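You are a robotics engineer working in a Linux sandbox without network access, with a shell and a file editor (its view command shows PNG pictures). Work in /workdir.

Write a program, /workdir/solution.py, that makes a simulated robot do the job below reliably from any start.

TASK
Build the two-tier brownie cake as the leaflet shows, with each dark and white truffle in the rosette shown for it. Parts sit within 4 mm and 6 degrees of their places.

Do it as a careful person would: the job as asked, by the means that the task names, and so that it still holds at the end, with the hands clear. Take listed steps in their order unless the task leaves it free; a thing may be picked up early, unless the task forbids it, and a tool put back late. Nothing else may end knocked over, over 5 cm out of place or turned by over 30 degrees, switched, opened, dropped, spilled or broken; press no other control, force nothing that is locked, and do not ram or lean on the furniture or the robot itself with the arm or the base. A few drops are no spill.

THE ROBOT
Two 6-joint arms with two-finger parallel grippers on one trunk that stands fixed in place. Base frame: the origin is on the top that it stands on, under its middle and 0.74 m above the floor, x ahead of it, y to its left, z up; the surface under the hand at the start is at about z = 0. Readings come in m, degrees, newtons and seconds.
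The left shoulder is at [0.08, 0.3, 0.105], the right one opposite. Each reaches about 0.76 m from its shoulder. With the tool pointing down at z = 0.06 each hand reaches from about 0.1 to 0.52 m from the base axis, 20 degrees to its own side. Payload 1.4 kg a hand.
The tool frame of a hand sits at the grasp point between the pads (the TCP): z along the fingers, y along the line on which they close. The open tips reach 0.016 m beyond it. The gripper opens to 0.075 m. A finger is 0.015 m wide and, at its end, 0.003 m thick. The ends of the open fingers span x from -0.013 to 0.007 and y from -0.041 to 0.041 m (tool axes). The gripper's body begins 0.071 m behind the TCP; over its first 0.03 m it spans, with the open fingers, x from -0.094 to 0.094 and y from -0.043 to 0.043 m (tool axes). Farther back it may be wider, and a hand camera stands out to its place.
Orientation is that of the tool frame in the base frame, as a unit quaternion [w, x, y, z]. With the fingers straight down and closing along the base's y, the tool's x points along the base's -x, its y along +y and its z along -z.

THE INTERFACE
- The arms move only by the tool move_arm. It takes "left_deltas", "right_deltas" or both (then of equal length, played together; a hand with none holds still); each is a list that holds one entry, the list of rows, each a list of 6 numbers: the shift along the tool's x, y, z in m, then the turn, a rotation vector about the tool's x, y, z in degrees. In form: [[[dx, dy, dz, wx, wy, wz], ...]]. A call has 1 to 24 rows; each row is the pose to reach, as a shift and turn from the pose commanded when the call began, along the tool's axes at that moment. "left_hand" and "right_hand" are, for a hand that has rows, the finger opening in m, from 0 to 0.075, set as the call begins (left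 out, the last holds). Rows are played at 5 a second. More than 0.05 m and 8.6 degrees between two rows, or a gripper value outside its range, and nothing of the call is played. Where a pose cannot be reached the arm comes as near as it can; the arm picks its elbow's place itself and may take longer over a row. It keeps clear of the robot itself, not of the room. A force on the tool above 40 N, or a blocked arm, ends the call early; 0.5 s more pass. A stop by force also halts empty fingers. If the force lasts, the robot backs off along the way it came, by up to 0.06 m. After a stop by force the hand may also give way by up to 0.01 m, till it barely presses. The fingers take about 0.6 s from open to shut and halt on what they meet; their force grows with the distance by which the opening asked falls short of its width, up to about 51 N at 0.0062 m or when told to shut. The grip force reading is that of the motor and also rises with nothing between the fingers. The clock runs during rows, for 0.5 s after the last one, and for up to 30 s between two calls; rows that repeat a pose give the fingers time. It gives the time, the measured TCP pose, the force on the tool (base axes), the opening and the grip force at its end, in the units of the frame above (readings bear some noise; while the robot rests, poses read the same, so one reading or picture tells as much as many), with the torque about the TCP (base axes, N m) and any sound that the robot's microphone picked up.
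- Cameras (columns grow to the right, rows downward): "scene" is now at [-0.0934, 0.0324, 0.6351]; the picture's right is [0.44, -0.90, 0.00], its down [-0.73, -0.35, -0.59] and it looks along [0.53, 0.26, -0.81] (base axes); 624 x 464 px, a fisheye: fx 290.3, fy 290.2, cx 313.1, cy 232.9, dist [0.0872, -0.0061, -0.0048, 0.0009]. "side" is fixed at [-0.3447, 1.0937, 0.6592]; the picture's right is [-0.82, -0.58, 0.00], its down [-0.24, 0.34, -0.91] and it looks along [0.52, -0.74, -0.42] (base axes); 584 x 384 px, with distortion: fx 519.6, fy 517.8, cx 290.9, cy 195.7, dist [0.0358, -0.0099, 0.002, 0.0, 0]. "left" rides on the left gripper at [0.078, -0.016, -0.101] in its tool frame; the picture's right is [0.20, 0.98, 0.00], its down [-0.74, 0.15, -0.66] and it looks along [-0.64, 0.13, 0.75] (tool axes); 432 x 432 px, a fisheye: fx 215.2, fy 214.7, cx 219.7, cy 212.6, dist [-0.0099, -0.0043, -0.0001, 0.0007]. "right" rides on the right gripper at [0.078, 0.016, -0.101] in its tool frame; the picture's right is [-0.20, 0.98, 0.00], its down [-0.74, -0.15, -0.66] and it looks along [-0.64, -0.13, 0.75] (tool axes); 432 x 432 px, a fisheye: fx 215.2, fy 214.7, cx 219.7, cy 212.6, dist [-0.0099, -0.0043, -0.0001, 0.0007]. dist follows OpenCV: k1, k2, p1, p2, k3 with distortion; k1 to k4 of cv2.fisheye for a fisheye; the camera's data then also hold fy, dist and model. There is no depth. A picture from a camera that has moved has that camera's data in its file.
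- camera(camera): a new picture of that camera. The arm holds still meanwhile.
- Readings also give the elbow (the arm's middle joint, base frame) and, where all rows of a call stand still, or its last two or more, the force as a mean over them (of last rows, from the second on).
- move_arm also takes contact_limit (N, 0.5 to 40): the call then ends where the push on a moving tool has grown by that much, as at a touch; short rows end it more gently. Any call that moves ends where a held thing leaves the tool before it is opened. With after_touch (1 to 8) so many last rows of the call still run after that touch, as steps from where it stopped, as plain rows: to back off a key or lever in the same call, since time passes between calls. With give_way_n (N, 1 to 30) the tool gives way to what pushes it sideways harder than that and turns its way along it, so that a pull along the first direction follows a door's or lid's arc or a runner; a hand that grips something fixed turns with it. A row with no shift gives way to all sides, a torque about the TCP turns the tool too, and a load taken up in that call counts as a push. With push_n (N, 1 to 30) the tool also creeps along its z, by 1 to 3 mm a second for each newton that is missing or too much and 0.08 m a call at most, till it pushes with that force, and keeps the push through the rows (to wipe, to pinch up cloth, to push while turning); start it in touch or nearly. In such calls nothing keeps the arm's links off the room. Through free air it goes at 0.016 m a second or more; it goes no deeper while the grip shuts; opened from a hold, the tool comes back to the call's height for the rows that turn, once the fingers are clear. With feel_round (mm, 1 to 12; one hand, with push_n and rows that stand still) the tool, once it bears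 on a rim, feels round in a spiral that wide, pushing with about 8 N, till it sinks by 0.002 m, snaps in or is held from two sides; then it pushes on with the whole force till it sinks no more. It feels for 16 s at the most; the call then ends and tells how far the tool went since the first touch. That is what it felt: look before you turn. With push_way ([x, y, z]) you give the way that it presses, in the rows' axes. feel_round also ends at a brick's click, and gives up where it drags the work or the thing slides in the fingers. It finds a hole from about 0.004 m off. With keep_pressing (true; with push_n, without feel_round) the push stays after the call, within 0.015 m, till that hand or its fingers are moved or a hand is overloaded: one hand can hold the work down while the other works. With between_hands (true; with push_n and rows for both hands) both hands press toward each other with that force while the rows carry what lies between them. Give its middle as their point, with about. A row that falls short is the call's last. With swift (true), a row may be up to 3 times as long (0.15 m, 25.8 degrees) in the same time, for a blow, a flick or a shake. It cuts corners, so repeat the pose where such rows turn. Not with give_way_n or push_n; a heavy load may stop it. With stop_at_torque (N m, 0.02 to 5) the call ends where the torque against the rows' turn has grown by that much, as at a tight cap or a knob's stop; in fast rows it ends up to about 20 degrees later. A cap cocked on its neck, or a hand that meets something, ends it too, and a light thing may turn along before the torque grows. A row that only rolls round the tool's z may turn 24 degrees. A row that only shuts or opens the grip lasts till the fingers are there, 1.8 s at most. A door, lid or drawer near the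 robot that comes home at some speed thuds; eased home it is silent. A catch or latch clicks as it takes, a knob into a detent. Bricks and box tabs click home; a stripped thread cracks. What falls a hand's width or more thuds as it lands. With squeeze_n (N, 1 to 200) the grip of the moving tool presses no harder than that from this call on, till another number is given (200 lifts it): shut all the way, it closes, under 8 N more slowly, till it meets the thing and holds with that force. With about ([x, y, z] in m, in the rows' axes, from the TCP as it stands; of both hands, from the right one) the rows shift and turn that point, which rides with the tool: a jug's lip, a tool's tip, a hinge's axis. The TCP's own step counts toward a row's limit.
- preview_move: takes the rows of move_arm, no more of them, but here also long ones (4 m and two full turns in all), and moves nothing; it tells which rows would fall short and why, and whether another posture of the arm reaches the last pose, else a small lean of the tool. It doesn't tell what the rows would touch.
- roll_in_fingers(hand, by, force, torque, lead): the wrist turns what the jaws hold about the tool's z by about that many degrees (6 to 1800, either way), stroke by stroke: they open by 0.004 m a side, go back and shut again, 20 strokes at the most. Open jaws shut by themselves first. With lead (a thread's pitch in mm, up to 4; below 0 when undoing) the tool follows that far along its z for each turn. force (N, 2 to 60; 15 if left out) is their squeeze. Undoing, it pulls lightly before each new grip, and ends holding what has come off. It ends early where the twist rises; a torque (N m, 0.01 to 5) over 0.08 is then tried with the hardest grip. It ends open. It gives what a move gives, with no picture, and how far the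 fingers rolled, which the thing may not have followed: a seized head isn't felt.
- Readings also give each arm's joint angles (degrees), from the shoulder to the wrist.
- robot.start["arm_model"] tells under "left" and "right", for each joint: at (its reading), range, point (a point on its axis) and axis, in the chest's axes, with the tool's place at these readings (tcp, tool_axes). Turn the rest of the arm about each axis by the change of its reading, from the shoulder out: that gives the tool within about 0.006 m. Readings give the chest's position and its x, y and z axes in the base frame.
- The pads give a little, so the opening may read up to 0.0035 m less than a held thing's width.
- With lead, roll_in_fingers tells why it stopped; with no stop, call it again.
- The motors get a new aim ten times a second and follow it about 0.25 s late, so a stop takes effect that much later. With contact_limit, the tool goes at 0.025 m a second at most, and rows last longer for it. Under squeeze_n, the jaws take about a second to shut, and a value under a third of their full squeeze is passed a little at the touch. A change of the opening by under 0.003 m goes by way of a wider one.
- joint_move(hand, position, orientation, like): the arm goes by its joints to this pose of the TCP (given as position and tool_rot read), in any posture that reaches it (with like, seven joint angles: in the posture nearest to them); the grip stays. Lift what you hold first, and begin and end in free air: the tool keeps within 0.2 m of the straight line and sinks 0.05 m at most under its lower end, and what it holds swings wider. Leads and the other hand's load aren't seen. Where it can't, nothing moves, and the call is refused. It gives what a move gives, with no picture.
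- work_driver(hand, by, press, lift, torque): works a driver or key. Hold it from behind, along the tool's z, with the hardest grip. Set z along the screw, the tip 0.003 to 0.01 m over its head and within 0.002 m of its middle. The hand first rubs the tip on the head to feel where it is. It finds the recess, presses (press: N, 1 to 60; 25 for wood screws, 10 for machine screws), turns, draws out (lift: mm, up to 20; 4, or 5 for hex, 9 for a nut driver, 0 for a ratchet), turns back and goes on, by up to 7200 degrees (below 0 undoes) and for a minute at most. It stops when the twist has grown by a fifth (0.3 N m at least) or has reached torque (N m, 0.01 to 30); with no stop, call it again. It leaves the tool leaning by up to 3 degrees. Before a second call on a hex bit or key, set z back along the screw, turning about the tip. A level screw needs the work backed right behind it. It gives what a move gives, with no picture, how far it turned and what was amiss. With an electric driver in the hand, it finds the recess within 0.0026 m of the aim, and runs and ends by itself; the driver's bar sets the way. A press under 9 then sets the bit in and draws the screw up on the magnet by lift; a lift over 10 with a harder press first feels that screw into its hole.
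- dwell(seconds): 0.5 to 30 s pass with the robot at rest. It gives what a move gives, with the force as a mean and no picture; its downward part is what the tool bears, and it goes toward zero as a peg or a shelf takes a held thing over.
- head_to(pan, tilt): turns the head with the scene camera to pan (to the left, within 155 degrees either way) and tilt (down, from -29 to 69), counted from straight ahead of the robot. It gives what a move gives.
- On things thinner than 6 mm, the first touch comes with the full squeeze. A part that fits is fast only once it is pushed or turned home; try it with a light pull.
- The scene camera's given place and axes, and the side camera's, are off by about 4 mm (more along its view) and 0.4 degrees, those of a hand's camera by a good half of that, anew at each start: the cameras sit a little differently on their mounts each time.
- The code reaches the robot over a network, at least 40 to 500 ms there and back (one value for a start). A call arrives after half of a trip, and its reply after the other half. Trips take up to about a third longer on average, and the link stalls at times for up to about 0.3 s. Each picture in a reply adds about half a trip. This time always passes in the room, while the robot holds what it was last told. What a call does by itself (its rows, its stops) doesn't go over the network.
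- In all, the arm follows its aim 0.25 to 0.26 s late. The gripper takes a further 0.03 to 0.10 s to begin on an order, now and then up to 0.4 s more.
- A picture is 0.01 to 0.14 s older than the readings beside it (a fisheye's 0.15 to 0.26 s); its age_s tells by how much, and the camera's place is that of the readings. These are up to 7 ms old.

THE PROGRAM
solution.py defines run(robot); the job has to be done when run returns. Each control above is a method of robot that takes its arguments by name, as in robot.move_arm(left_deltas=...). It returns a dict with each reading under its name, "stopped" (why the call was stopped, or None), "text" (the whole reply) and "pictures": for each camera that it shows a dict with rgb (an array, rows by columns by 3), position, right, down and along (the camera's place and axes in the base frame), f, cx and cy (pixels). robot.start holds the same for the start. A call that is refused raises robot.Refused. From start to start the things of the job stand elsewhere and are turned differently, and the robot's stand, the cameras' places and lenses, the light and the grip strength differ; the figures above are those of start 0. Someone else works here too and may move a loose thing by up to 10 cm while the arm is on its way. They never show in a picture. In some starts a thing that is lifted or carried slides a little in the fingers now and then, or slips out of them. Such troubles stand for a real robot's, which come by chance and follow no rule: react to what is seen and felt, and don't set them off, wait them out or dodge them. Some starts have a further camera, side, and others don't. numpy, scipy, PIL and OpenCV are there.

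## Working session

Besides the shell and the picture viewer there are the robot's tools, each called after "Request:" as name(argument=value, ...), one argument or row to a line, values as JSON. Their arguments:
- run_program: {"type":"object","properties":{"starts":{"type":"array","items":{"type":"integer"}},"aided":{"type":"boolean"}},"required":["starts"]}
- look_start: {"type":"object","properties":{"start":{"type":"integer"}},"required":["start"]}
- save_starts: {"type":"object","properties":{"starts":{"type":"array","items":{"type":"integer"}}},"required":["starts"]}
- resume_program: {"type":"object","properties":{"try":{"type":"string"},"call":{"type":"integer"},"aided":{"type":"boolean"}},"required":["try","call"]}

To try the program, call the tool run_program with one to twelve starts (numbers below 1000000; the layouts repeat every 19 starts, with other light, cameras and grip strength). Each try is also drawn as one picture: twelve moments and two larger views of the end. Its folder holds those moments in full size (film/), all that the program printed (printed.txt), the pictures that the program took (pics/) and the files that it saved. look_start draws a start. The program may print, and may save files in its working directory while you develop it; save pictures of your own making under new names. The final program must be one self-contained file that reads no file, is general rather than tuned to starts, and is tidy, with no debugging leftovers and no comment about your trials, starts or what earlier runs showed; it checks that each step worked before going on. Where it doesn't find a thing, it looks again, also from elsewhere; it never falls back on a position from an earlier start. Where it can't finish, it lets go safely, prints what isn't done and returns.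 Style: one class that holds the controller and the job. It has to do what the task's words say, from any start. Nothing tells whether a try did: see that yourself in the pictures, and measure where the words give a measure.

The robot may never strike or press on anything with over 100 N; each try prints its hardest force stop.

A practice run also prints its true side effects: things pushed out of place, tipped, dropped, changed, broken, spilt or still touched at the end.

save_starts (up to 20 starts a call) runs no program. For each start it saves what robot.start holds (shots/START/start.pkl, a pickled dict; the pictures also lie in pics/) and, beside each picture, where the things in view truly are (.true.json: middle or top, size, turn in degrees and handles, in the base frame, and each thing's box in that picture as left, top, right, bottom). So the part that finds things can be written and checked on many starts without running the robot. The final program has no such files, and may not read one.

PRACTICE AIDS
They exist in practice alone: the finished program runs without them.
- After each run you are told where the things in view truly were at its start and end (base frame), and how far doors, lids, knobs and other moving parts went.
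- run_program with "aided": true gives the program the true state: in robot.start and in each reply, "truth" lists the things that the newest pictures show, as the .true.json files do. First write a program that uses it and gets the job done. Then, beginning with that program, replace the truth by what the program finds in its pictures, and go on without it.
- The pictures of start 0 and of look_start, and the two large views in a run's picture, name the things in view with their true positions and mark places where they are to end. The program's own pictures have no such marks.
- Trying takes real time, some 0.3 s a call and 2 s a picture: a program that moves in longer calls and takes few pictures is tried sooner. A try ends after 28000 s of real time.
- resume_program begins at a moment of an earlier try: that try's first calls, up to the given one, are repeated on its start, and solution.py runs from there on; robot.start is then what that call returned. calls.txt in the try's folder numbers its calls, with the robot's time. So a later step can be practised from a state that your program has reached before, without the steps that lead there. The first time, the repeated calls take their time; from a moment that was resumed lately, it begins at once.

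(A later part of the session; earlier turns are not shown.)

View /workdir/v/m.png

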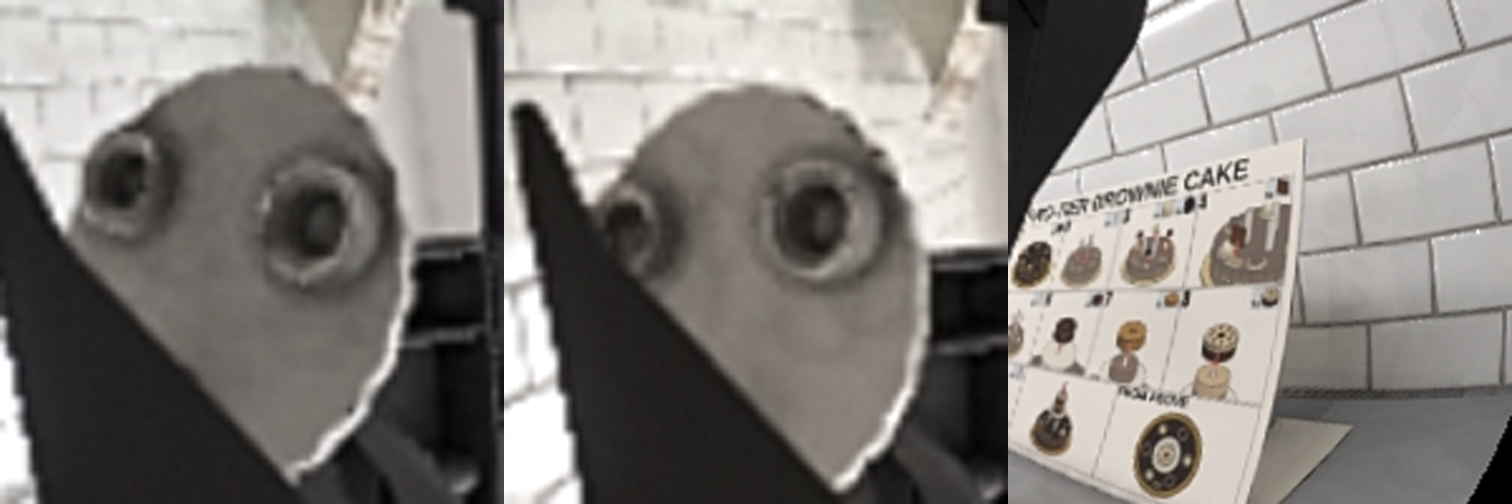

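```bash
cd /workdir && ls && wc -l src/*.py && cat mk.sh && cat src/a_geom.py
```

```text
F.pkl
O.pkl
an1.py
an2.py
an3.py
an4.py
base.py
cam.py
dev_base.py
dev_fix.py
dev_truth.py
dv.py
e1.py
e2.py
e3.py
f1.py
f2.py
f3.py
fake.py
kin.py
kin_body.py
mk.sh
pics
runs
shots
solution.py
src
start0
t1.py
t10.py
t2.py
t3.py
t4.py
t5.py
t6.py
t7.py
t8.py
t9.py
tl.py
v
vis0.py
x1.py
x2.py
x3.py
  265 src/a_geom.py
   70 src/b_kinds.py
  197 src/c_vision.py
   26 src/d_grip.py
  210 src/e_motion.py
  127 src/f_look.py
  152 src/g_handle.py
 1047 total
#!/bin/bash
cd /workdir; cat src/[a-z]_*.py "$@" > solution.py; python -c "import ast;ast.parse(open('/workdir/solution.py').read())"
"""Builds the two-tier brownie cake with two soft arms, from pictures alone.

Lengths are in metres, joint angles, yaws and pitches in degrees, rotation vectors in radians.
A pose is a 4 x 4 matrix in the base frame; most helpers also take stacks of them.
"""
from itertools import product
from types import SimpleNamespace as Record

import cv2
import numpy as np
from scipy.spatial import ConvexHull
from scipy.spatial.transform import Rotation

MM = 1e-3
DEG = np.pi / 180
UP = np.array([0.0, 0.0, 1.0])


# ------------------------------------------------------------------ poses

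def unit(v):
    return v / np.maximum(np.linalg.norm(v, axis=-1, keepdims=True), 1e-12)


def pose(place=(0, 0, 0), turn=(0, 0, 0)):
    """The pose with this origin and this rotation vector."""
    place, turn = np.broadcast_arrays(np.asarray(place, float), np.asarray(turn, float))
    T = np.zeros(place.shape[:-1] + (4, 4))
    T[..., :3, :3] = Rotation.from_rotvec(turn.reshape(-1, 3).copy()).as_matrix().reshape(T[..., :3, :3].shape)
    T[..., :3, 3] = place
    T[..., 3, 3] = 1
    return T


def upright(place, yaw=0.0):
    return pose(place, np.multiply.outer(yaw, UP) * DEG)


def pointing(place, yaw, pitch):
    """A tool that closes level, tipped by pitch from straight down toward the heading yaw."""
    return upright(place, yaw) @ pose(turn=np.multiply.outer(180 - np.asarray(pitch), [0, DEG, 0]))


def lifted(T, height):
    return pose(np.multiply.outer(height, UP)) @ T


def inverse(T):
    return np.linalg.inv(T)


def carry(T, points):
    return points @ np.swapaxes(T[..., :3, :3], -1, -2) + T[..., None, :3, 3]


def gap(A, B):
    """The shift and the rotation vector that lead from pose B to pose A, in the outer axes."""
    R = A[..., :3, :3] @ np.swapaxes(B[..., :3, :3], -1, -2)
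    turn = Rotation.from_matrix(R.reshape(-1, 3, 3)).as_rotvec().reshape(R.shape[:-1])
    return np.concatenate([A[..., :3, 3] - B[..., :3, 3], turn], -1)


def heading(v):
    return np.arctan2(v[..., 1], v[..., 0]) / DEG


def wrapped(angle):
    return (angle + 180) % 360 - 180


def tilt(T):
    return np.arccos(np.clip(T[2, 2], -1, 1)) / DEG


def spread(shift_mm, turn_deg):
    """Standard deviations of a pose."""
    return np.r_[np.broadcast_to(shift_mm, 3) * MM, np.broadcast_to(turn_deg, 3) * DEG]


def around(count, first=0.0):
    """Level unit vectors, evenly round a circle."""
    angle = (first + np.arange(count) * 360 / count) * DEG
    return np.c_[np.cos(angle), np.sin(angle), np.zeros(count)]


# ------------------------------------------------------------------ shapes (given in mm)

def lathe(*profile, sides=48):
    return np.vstack([around(sides) * r + UP * z for r, z in profile]) * MM


def block(xs, ys, zs):
    return np.array(list(product(xs, ys, zs)), float) * MM


def solid(corners):
    """A convex body: its bounding planes and a ball round it."""
    planes = np.unique(ConvexHull(corners).equations.round(6), axis=0)
    middle = (corners.min(0) + corners.max(0)) / 2
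    return Record(planes=planes, middle=middle, radius=np.linalg.norm(corners - middle, axis=1).max())


def post(radius, foot, top):
    return solid(lathe((radius * 1.01, foot), (radius * 1.01, top), sides=16))


def placed(body, T):
    return Record(planes=body.planes @ inverse(T), middle=T[:3, :3] @ body.middle + T[:3, 3], radius=body.radius)


def beads(radius, *corners):
    """Balls (x, y, z, radius) in a row along a chain of points."""
    rows = [np.linspace(a, b, int(np.ceil(np.linalg.norm(np.subtract(b, a)) / max(radius, 7))) + 1)
            for a, b in zip(corners, corners[1:] or corners)]
    points = np.unique(np.vstack(rows).round(3), axis=0)
    return np.c_[points, np.full(len(points), radius)] * MM


def hoop(radius, z, thickness):
    """Balls along the inside of a round edge."""
    count = int(2 * np.pi * radius / max(1.4 * thickness, 9))
    return np.c_[around(count) * (radius - thickness) + UP * z, np.full(count, thickness)] * MM


def clearance(balls, bodies, most=0.05):
    """For each set of balls, the least room to any of the bodies."""
    room = np.full(balls.shape[:-1], most)
    for body in bodies:
        near = np.linalg.norm(balls[..., :3] - body.middle, axis=-1) - balls[..., 3] < body.radius + most
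        close = balls[near]
        distance = (close[:, :3] @ body.planes[:, :3].T + body.planes[:, 3]).max(1) - close[:, 3]
        room[near] = np.minimum(room[near], distance)
    return room.min(-1)


def hidden(eye, points, bodies, margin):
    """Which points have one of the bodies between them and the eye."""
    behind = np.zeros(len(points), bool)
    for body in bodies:
        outside = body.planes[:, :3] @ eye + body.planes[:, 3] - margin
        rate = (points - eye) @ body.planes[:, :3].T + 1e-12
        crossing = -outside / rate
        enter = np.where(rate < 0, crossing, 0).max(1).clip(0)
        leave = np.where(rate > 0, crossing, 1).min(1).clip(None, 1)
        behind |= enter < leave
    return behind


# ------------------------------------------------------------------ the arms

JOINTS = [0, 1, 3, 4, 5, 6]
FRICTION = np.array([0.35, 0.95, 0.85, 0.6, 0.68, 0.62])        # how far a joint trails its aim
PLAY = np.array([0.19, 0.06, 0.02, 0.05, 0.12, 0.11])        # how far a link trails its motor
FLEX = np.array([0, 0.067, 0.106, 0.515, 0.737, 0])             # degrees per N m
# What is learnt about an arm: joint offsets, shift and tilt of its base, shift and turn of its camera.
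ARM_DOUBT = np.r_[0.6, 0.8, 0.5, 3.5, 1.8, 3.5, spread([15, 15, 0.8], [0.6, 0.6, 0.01]), spread(2.2, 0.22)]
OPEN = 0.075
# A finger from its tip back: tool z, x of its far side, thickness. Its near side is at x = 7.5.
FINGER = ((16, -8, 3), (-12, -30, 7), (-46, -50, 25), (-71, -65, 25))
FINGER_BODIES = [solid(np.vstack([block((far, 7.5), (0, side * thick), (z,)) for z, far, thick in pair]))
                 for side in (-1, 1) for pair in (FINGER[:2], FINGER[1:])]
FINGER_BALLS = np.vstack([beads(r, (7.5 - r, r, z), (far + r, r, z)) for z, far, r in (
    (14.5, -8, 1.5), (9, -13, 2), (2, -19, 2.5), (-6, -25, 3), (-14, -31, 4), (-23, -37, 6.5),
    (-34, -43, 9.5), (-47, -51, 12.5), (-62, -60, 12.5))])
PALM_BODY = solid(block((-94, 14), (-62, 62), (-190, -58)))
PALM_BALLS = np.vstack([beads(15, (-80, y, -86), (0, y, -86)) for y in (-33, 0, 33)]
                       + [beads(17, (20, y, -92), (78, y, -92)) for y in (-18, 18)]
                       + [beads(20, (75, 0, -112), (-10, 0, -170)), beads(36, (-44, 0, -115), (-44, 0, -190))])


def make_arm(name, start):
    model, chest = start["arm_model"][name], np.array(start["chest position"])
    axes = unit(np.array(model["axis"], float)[JOINTS])
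    points = np.array(model["point"])[JOINTS] + chest
    screws = np.zeros((6, 4, 4))
    screws[:, :3, :3] = np.cross(np.eye(3), axes[:, None])
    screws[:, :3, 3] = np.cross(points, axes)
    home = pose(np.array(model["tcp"]) + chest, Rotation.from_matrix(np.transpose(model["tool_axes"])).as_rotvec())
    return Record(name=name, side=np.sign(points[0, 1]), axes=axes, points=points, screws=screws, home=home,
                  at=np.array(model["at"])[JOINTS], limits=np.array(model["range"])[JOINTS],
                  errors=np.zeros(len(ARM_DOUBT)), friction=FRICTION.copy(), sag=np.zeros(6), way=np.zeros(6),
                  q=np.array(start[f"{name}_joint angles"])[JOINTS], aim=None, synced=False, mount=None,
                  calibrated=False, held=None, grip=None, opening=OPEN)


def linkage(arm, q):
    """The tool's pose as the motors would read it, with each joint's axis and a point on it."""
    T, axes, points = np.eye(4), [], []
    for j, screw in enumerate(arm.screws):
        angle = (q[..., j, None, None] - arm.at[j]) * DEG
        T = T @ (np.eye(4) + np.sin(angle) * screw + (1 - np.cos(angle)) * (screw @ screw))
        axes.append(T[..., :3, :3] @ arm.axes[j])
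        points.append(T[..., :3, :3] @ arm.points[j] + T[..., :3, 3])
    return T @ arm.home, np.stack(axes, -2), np.stack(points, -2)


def read_tool(arm, q):
    return linkage(arm, q)[0]


def levers(arm, q, point=(0, 0, 0)):
    """How far a point of the tool shifts and the tool turns for a degree of each joint."""
    T, axes, points = linkage(arm, q)
    return np.concatenate([np.cross(axes, carry(T, np.array([point])) - points), axes], -1) * DEG


def true_tool(arm, q, errors=None):
    """The tool's pose with the arm's learnt errors and its sag under its own weight."""
    errors = arm.errors if errors is None else errors
    T, axes, points = linkage(arm, q + errors[..., :6])
    weights = ((1.3, 1, (points[..., 1, :] + points[..., 2, :]) / 2),
               (1.0, 2, (points[..., 2, :] + points[..., 3, :]) / 2),
               (0.6, 3, points[..., 4, :]), (0.9, 5, T[..., :3, 3] - 0.11 * T[..., :3, 2]))
    torque = sum((np.cross(place[..., None, :] - points, -9.81 * mass * UP) * axes).sum(-1) * (np.arange(6) <= last)
                 for mass, last, place in weights)
    base = pose(arm.points[0] + errors[..., 6:9], errors[..., 9:12]) @ pose(-arm.points[0])
    return base @ read_tool(arm, q + errors[..., :6] + FLEX * torque)


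def solve(arm, goal, q=None, model=true_tool, rounds=12):
    """Joint angles that bring the tool to the goal, and whether they do so well within the joints' ranges."""
    if q is None:
        q = np.tile([0.0, 10, 90, 50, 90, 0], goal.shape[:-2] + (1,))
        bearing = heading(goal[..., :3, 3] - 0.1 * goal[..., :3, 2] - arm.points[0])
        q[..., 0] = -bearing * arm.side
        q[..., 5] = wrapped(heading(goal[..., :3, 1]) - 90 - bearing).clip(-100, 100) * arm.side
    q = q + np.zeros(goal.shape[:-2] + (6,))
    scale = np.array([1, 1, 1, 0.2, 0.2, 0.2])
    for _ in range(rounds):
        miss = gap(goal, model(arm, q)) * scale
        if np.abs(miss).max() < 1e-5:
            break
        effect = levers(arm, q) / DEG * scale
        normal = effect @ np.swapaxes(effect, -1, -2) + 1e-5 * np.eye(6)
        step = np.linalg.solve(normal, effect @ miss[..., None])[..., 0] / DEG
        q = q + step / np.maximum(1, np.abs(step).max(-1, keepdims=True) / 30)
    return q, (np.abs(miss).max(-1) < 3e-4) & (leeway(arm, q) > 0)


def leeway(arm, q):
    """Degrees left to the nearest limit; a bent elbow keeps the arm stiff and off its own base."""
    low = np.maximum(arm.limits[:, 0] + 2, [-125, -60, 14, -80, 25, -180])
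    high = np.minimum(arm.limits[:, 1] - 2, [125, 100, 146, 180, 155, 180])
    return np.minimum(q - low, high - q).min(-1)


def arm_balls(arm, q, opening, load=None):
    """Balls that fill the arm, its hand and a load (balls in the tool frame) in each posture."""
    T = true_tool(arm, q)
    points = linkage(arm, q)[2]
    mix = np.vstack([np.linspace(np.eye(6)[a], np.eye(6)[a + 1], n, endpoint=False)
                     for a, n in ((1, 7), (2, 7), (3, 2), (4, 1))])
    links = np.concatenate([mix @ points, np.full(q.shape[:-1] + (len(mix), 1), 0.045)], -1)
    finger = FINGER_BALLS + [0, opening / 2, 0, 0]
    hand = np.vstack([PALM_BALLS, finger, finger * [1, -1, 1, 1]] + ([] if load is None else [load]))
    radii = np.broadcast_to(hand[:, 3:], q.shape[:-1] + (len(hand), 1))
    return np.concatenate([links, np.concatenate([carry(T, hand[:, :3]), radii], -1)], -2)


def hand_bodies(T, opening):
    shifts = [pose([0, side * opening / 2, 0]) for side in (-1, -1, 1, 1)]
    return [placed(body, T @ shift) for body, shift in zip(FINGER_BODIES, shifts)] + [placed(PALM_BODY, T)]


PARKED = np.array([-12.0, -42, 128, 45, 90, 0])
```

```bash
cd /workdir && cat src/b_kinds.py src/c_vision.py src/d_grip.py
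```

```text
# ------------------------------------------------------------------ the things
# A thing's frame is at the middle of its foot. The cake's -y side has the plaque's slot.

CAKE_TOP = 52 * MM
ROSETTES = around(6) * 75.8 * MM
HOLES = around(3, 90) * 32.9 * MM
SLOT = np.array([0, -86.4 * MM, 0])


def kind(name, outlines, bodies, balls, height, width=0.0, tips=0.0, squeeze=10):
    """outlines: convex point sets, each with the sign of the step in brightness across its rim (0: any).

    width is the part between the fingers, tips how high over the foot they end, squeeze their force.
    """
    return Record(name=name, outlines=outlines, bodies=bodies, balls=balls, height=height * MM,
                  width=width * MM, tips=tips * MM, squeeze=squeeze)


def rod(name, radius, length, bevel, **grip):
    shape = lathe((radius - bevel, 0), (radius, bevel), (radius, length - bevel), (radius - bevel, length))
    return kind(name, [(shape, 0)], [post(radius, 0, length)], beads(radius, (0, 0, radius), (0, 0, length - radius)),
                length, 2 * radius, **grip)


def truffle(name):
    shape = lathe((11.3, 0), (11.9, 8), (11.9, 12), (11.4, 15.6), (10.1, 18.3), (8, 20.3), (5, 21.7), (0, 22.4))
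    return kind(name, [(shape, 0)], [post(12, 0, 22)], beads(12, (0, 0, 11)), 22, 24, tips=8.5, squeeze=8)


def layer(name, height, hole, icing=None):
    top = (lathe((icing, height + 0.7)), -1) if icing else (lathe((29.7, height)), 0)
    outlines = [(lathe((29.7, 0), (29.7, height)), 0), top, (lathe((hole, height)), 1)]
    return kind(name, outlines, [post(29.7, 0, height)], hoop(29.7, height / 2, height / 2), height, 59, tips=5)


CAKE = kind("cake", [], [post(118, 0, 4), post(100, 0, 53.5)]
            + [placed(post(19, 50, 61), pose(place)) for place in ROSETTES]
            + [solid(block((-18, 18), (-95, -78), (50, 61)))], None, 61)
PILLAR = rod("pillar", 7.5, 95, 1, tips=56, squeeze=15)
CANDLE = rod("candle", 5, 70, 0.3, tips=38)
DARK = truffle("dark truffle")
WHITE = truffle("white truffle")
PLAQUE = kind("plaque", [(block((-17, 17), (-2.5, 2.5), (0, 36)), 0)], [solid(block((-17, 17), (-2.5, 2.5), (0, 36)))],
              np.vstack([beads(2.5, (-14.5, 0, z), (14.5, 0, z)) for z in (2.5, 18, 33.5)]), 36, 5, tips=16)
PLATE = kind("tier plate", [(lathe((49.3, 8), (49.3, 12)), 0), (lathe((4, 12), (4, 62)), 0)],
             [post(50, 0, 12), post(4, 12, 62)], np.vstack([hoop(50, 6, 6), hoop(30, 6, 6)]), 62, 8, tips=20, squeeze=20)
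BROWNIE = layer("brownie layer", 20, 6)
COFFEE = layer("coffee sponge layer", 20, 6)
ICED = layer("iced top layer", 23, 6.8, icing=28.7)

KIT = [CAKE] + [PILLAR] * 3 + [WHITE, DARK] * 3 + [PLAQUE, PLATE, BROWNIE, COFFEE, ICED, CANDLE]
LOST = np.array([0.05, 0.05, 0.5])     # doubt about x, y and yaw of a thing that may have been moved


def site(sort, on, place, entry):
    """Where a part belongs in the frame of the thing it goes on, and how far above that it first meets it."""
    return Record(kind=sort, on=on, T=pose(place), entry=entry * MM)


PILLAR_DEPTH = 35.5
# The leaflet's steps in their order. White and dark truffles take turns; the plaque is between a white and a dark one.
LEAFLET = ([site(PILLAR, CAKE, hole + (CAKE_TOP - PILLAR_DEPTH * MM) * UP, PILLAR_DEPTH) for hole in HOLES]
           + [site(sort, CAKE, place + CAKE_TOP * UP, 7.5) for sort, place in zip([WHITE, DARK] * 3, ROSETTES)]
           + [site(PLAQUE, CAKE, SLOT + CAKE_TOP * UP, 9),
              site(PLATE, CAKE, 102 * MM * UP, 9.5),
              site(BROWNIE, PLATE, 12 * MM * UP, 50),
              site(COFFEE, PLATE, 32 * MM * UP, 30),
              site(ICED, PLATE, 52 * MM * UP, 10),
              site(CANDLE, ICED, 11 * MM * UP, 13)])

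# ------------------------------------------------------------------ pictures

def camera_pose(picture):
    axes = np.transpose([picture["right"], picture["down"], picture["along"]])
    return pose(picture["position"], Rotation.from_matrix(axes).as_rotvec())


def make_view(picture, T):
    """A picture with its camera's pose and lens, and the pixels that show nothing of use."""
    rgb = np.asarray(picture["rgb"])
    rows, columns = np.indices(rgb.shape[:2])
    rim = (rgb.max(2) < 6) & (np.hypot(columns - picture["cx"], rows - picture["cy"]) > 0.9 * picture["f"])
    blind = cv2.dilate(rim.astype(np.uint8), np.ones((13, 13)))
    blind[:5] = blind[-5:] = blind[:, :5] = blind[:, -5:] = 1
    return Record(rgb=rgb, tone=cv2.GaussianBlur(rgb.astype(np.float32), (0, 0), 0.7), blind=blind, T=T,
                  focus=np.array([picture["f"], picture["fy"]]), centre=np.array([picture["cx"], picture["cy"]]),
                  bend=np.r_[picture["dist"][3::-1], 1], bodies=[])


def project(view, points):
    seen = (points - view.T[:3, 3]) @ view.T[:3, :3]
    off = np.hypot(seen[..., 0], seen[..., 1]) + 1e-12
    angle = np.arctan2(off, seen[..., 2])
    return view.centre + view.focus * seen[..., :2] * (angle * np.polyval(view.bend, angle ** 2) / off)[..., None]


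def sight(view, pixels):
    """The directions in which these pixels look."""
    flat = (pixels - view.centre) / view.focus
    angle = off = np.linalg.norm(flat, axis=-1, keepdims=True) + 1e-12
    for _ in range(8):
        angle = off / np.polyval(view.bend, angle ** 2)
    return np.concatenate([flat * np.sin(angle) / off, np.cos(angle)], -1) @ view.T[:3, :3].T


def sample(image, pixels, outside=0):
    pixels = pixels.astype(np.float32)
    grid = pixels.reshape(-1, pixels.shape[-2], 2)
    how = cv2.INTER_NEAREST if image.dtype == np.uint8 and image.ndim == 2 else cv2.INTER_CUBIC
    values = cv2.remap(image, grid[..., 0], grid[..., 1], how, borderValue=outside)
    return values.reshape(pixels.shape[:-1] + image.shape[2:])


def visible(view, points, bodies, margin=1.5 * MM):
    return (sample(view.blind, project(view, points), 1) == 0) & ~hidden(view.T[:3, 3], points, view.bodies + bodies, margin)


# ------------------------------------------------------------------ outlines and their match with a picture

SWELL = 0.4     # pixels by which blur may make an outline look larger or smaller


def convex_outline(corners, eye, step):
    """Points along the outline of a convex body as seen from the eye, step radians apart, with outward normals."""
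    ahead = unit(corners.mean(0) - eye)
    across = unit(np.cross(ahead, np.eye(3)[np.abs(ahead).argmin()]))
    rays = corners - eye
    flat = rays @ np.c_[across, np.cross(ahead, across)] / (rays @ ahead).clip(1e-3)[:, None]
    order = cv2.convexHull((flat * 1e3).astype(np.float32), returnPoints=False).ravel()
    ring = corners[np.r_[order, order[0]]]
    run = np.r_[0, np.cumsum(np.linalg.norm(np.diff(unit(ring - eye), axis=0), axis=1))]
    count = int(np.clip(run[-1] / step, 12, 140))
    at = (np.arange(count) + 0.5) * run[-1] / count
    points = np.stack([np.interp(at, run, column) for column in ring.T], 1)
    normals = unit(np.cross(np.diff(ring, axis=0)[np.searchsorted(run, at) - 1], points - eye))
    return points, normals * np.sign((normals * (points - corners.mean(0))).sum(1))[:, None]


def piping_outline(line, outward, half_width, half_height, eye):
    """One side of the outline of a level bead of oval section that runs along the line."""
    normals = unit(np.cross(np.cross(UP, outward), line - eye))
    normals *= np.sign((normals * outward).sum(1))[:, None]
    level, high = (normals * outward).sum(1) * half_width, normals[:, 2] * half_height
    size = np.hypot(level, high)[:, None] + 1e-12
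    return line + (outward * (level * half_width)[:, None] + np.outer(high * half_height, UP)) / size, normals


def cake_outline(eye):
    pieces, ways = [], around(24, 7.5)
    for place, side in product(ROSETTES, (1, -1)):
        pieces.append(piping_outline(place + 56.9 * MM * UP + ways * 15.6 * MM, side * ways, 3.8 * MM, 4.4 * MM, eye) + (-1,))
    for place in HOLES:
        pieces.append(piping_outline(place + 53 * MM * UP + around(10) * 7.5 * MM, around(10), 1e-6, 1e-6, eye) + (1,))
    for side in (-1, 1):
        line = SLOT + np.linspace([-12, side * 8.3, 58.3], [12, side * 8.3, 58.3], 6) * MM
        pieces.append(piping_outline(line, np.tile([0.0, side, 0], (6, 1)), 1e-6, 4.5 * MM, eye) + (-1,))
    points, normals = piping_outline(around(96, 2) * 99 * MM + 52 * MM * UP, around(96, 2), MM, MM, eye)
    far = normals[:, 2] > 0.05
    return pieces + [(points[far], normals[far], 1)]


def outline(view, sort, T, bodies, margin):
    """Where a thing of this kind at T shows its edges: points, pixels, normals in the picture, signs, visibility."""
    eye = carry(inverse(T), view.T[None, :3, 3])[0]
    if sort is CAKE:
        pieces = cake_outline(eye)
    else:
        pieces = [convex_outline(corners, eye, 2.2 / view.focus[0]) + (sign,) for corners, sign in sort.outlines]
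    points = carry(T, np.vstack([piece[0] for piece in pieces]))
    normals = np.vstack([piece[1] for piece in pieces]) @ T[:3, :3].T
    pixels = project(view, points)
    along = unit(project(view, points + 1e-4 * np.cross(normals, unit(points - view.T[:3, 3]))) - pixels)
    across = along[:, ::-1] * [-1, 1]
    across *= np.sign(((project(view, points + 1e-4 * normals) - pixels) * across).sum(1))[:, None]
    keep = visible(view, points, bodies, margin)
    signs = np.concatenate([np.full(len(piece[0]), piece[2]) for piece in pieces])
    return Record(points=points[keep], pixels=pixels[keep], across=across[keep], signs=signs[keep], share=keep.mean())


def steepness(change, signs):
    """How strong a change of colour is as an edge of the given sign; tints count more than shades."""
    shade = change.mean(-1)
    tint = ((change - shade[..., None]) ** 2).mean(-1)
    return np.where(signs == 0, np.sqrt(shade ** 2 + 4 * tint), signs * change[..., :2].mean(-1))


def nearest_edges(view, line, reach):
    """For each outline point, how many pixels outward its best edge lies, and how strong that is."""
    steps = np.arange(-reach - 1, reach + 1.01, 0.5)
    probe = line.pixels[:, None] + steps[:, None] * line.across[:, None]
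    along = (line.across[:, ::-1] * [-1, 1])[:, None]
    profile = sum(sample(view.tone, probe + k * along) for k in (-1, 0, 1)) / 3
    grain = 2 * np.sqrt(profile.mean((1, 2)).clip(0) + 4)
    slope = steepness(profile[:, 2:] - profile[:, :-2], line.signs[:, None]) / grain[:, None]
    left, middle, right = slope[:, :-2], slope[:, 1:-1], slope[:, 2:]
    merit = np.sqrt(middle.clip(0)) * (middle >= left) * (middle >= right) * np.exp(-0.5 * (steps[2:-2] / reach) ** 2)
    best = np.arange(len(merit)), merit.argmax(1)
    bend = np.minimum(left[best] - 2 * middle[best] + right[best], -1e-9)
    found = merit[best] > 0
    return (steps[2:-2][best[1]] + 0.25 * (left[best] - right[best]) / bend) * found, middle[best] * found


def rough_match(view, sort, T, bodies, reach, spins):
    """Slides the outline over the picture, up to reach pixels, and returns the pose where it lies best."""
    soft = cv2.GaussianBlur(np.sqrt(view.tone), (0, 0), 1.6 if sort is CAKE and reach > 15 else 0.8)
    slopes = [cv2.Sobel(soft, -1, *way) / 8 * (1 - view.blind[..., None]) for way in ((1, 0), (0, 1))]
    ticks = np.linspace(-reach, reach, 2 * int(min(reach, 18)) + 1)
    shifts = np.array(list(product(ticks, ticks)))
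    eye, best = view.T[:3, 3], (-np.inf, T)
    for spin in spins:
        trial = pose(T[:3, 3], unit(T[:3, 3] - eye) * spin * DEG) @ pose(-T[:3, 3]) @ T
        line = outline(view, sort, trial, bodies, 1.5 * MM)
        if len(line.points) < 6:
            continue
        probe = line.pixels + shifts[:, None]
        change = sum(sample(slopes[k], probe) * line.across[:, k, None] for k in (0, 1))
        merit = steepness(change, line.signs).clip(-0.25, 0.4).mean(1) * (1 - 0.15 * (shifts ** 2).sum(1) / reach ** 2)
        if merit.max() > best[0]:
            middle = line.pixels.mean(0)
            old, new = sight(view, np.array([middle, middle + shifts[merit.argmax()]]))
            swing = pose(eye, np.cross(old, new)) @ pose(-eye)
            moved = swing @ trial if sort is CAKE else pose(carry(swing, trial[None, :3, 3])[0] - trial[:3, 3]) @ trial
            best = merit.max(), moved
    return best[1]


def match(views, sort, guess, doubt, bodies=(), reach=0, spins=(0,), pivot=None, margin=1.5 * MM):
    """Fits a thing's pose to its edges in the views.

    doubt holds the standard deviations of the guess in the axes of the pivot, by default the thing's own foot.
    The result has the pose T, what the edges tell about it (info), the share of the outline that was
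    in view, and the share of that which found its edge (score).
    """
    pivot = pose(guess[:3, 3]) if pivot is None else pivot
    bodies = list(bodies)
    T = rough_match(views[-1], sort, guess, bodies, reach, spins) if reach else guess
    result = Record(T=guess, score=0.0, share=0.0)
    prior = np.diag(1 / np.r_[doubt, SWELL] ** 2)
    for width in (6, 4, 3, 2.5, 2.5) if sort is CAKE else (4, 3, 2, 2):
        rows, found, strong, share = [], [], [], 0.0
        for view in views:
            line = outline(view, sort, T, bodies, margin)
            if len(line.points) < 6:
                continue
            offsets, strength = nearest_edges(view, line, width)
            nudges = pivot @ pose(*np.split(1e-5 * np.eye(6), 2, axis=1)) @ inverse(pivot)
            effect = ((project(view, carry(nudges, line.points)) - line.pixels) * line.across).sum(-1).T / 1e-5
            rows.append(np.c_[effect, -line.signs if sort is CAKE else line.signs == 0])
            found.append(offsets)
            strong.append(((strength - 0.08) / 0.3).clip(0, 1))
            share = max(share, line.share)
        if not rows:
            return result
        rows, found, strong = np.vstack(rows), np.concatenate(found), np.concatenate(strong)
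        so_far = np.r_[gap(inverse(pivot) @ T @ inverse(guess) @ pivot, np.eye(4)), 0]
        step = np.zeros(7)
        for _ in range(6):
            weight = strong / (1 + ((found - rows @ step) / (width / 4 + 0.1)) ** 2) ** 2 / 0.6 ** 2
            info = rows.T @ (rows * weight[:, None])
            step = np.linalg.solve(info + prior, rows.T @ (weight * found) - prior @ so_far)
        T = pivot @ pose(step[:3], step[3:6]) @ inverse(pivot) @ T
        score = np.mean((np.abs(found - rows @ step) < 0.9) * strong.clip(0, 0.5) * 2)
        info = info[:6, :6] - np.outer(info[:6, 6], info[6, :6]) / (info[6, 6] + prior[6, 6])
        result = Record(T=T, info=info, score=score, share=share, swell=step[6])
    return result


# ------------------------------------------------------------------ grips

APPROACH = 0.025        # a carried thing comes to rest this far above what it goes into
LETTING_GO = 0.014      # and the fingers open this much wider than it


def gape(sort):
    return min(sort.width + 0.022, OPEN)


def hover(sort):
    """How far above its grasp the hand is clear of a thing."""
    return max(sort.height - sort.tips + 0.026, 0.045)


def centred(grip, sort):
    """The pose in the tool's frame that a thing takes as the flat fingers close on it."""
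    if sort is PLAQUE:
        turn = np.cross(grip[:3, 1], [0, np.sign(grip[1, 1]), 0])
    else:
        turn = np.cross(grip[:3, 2], unit(grip[:3, 2] * [1, 0, 1]))
    grip = pose(turn=turn) @ grip
    grip[1, 3] = 0
    return grip
```

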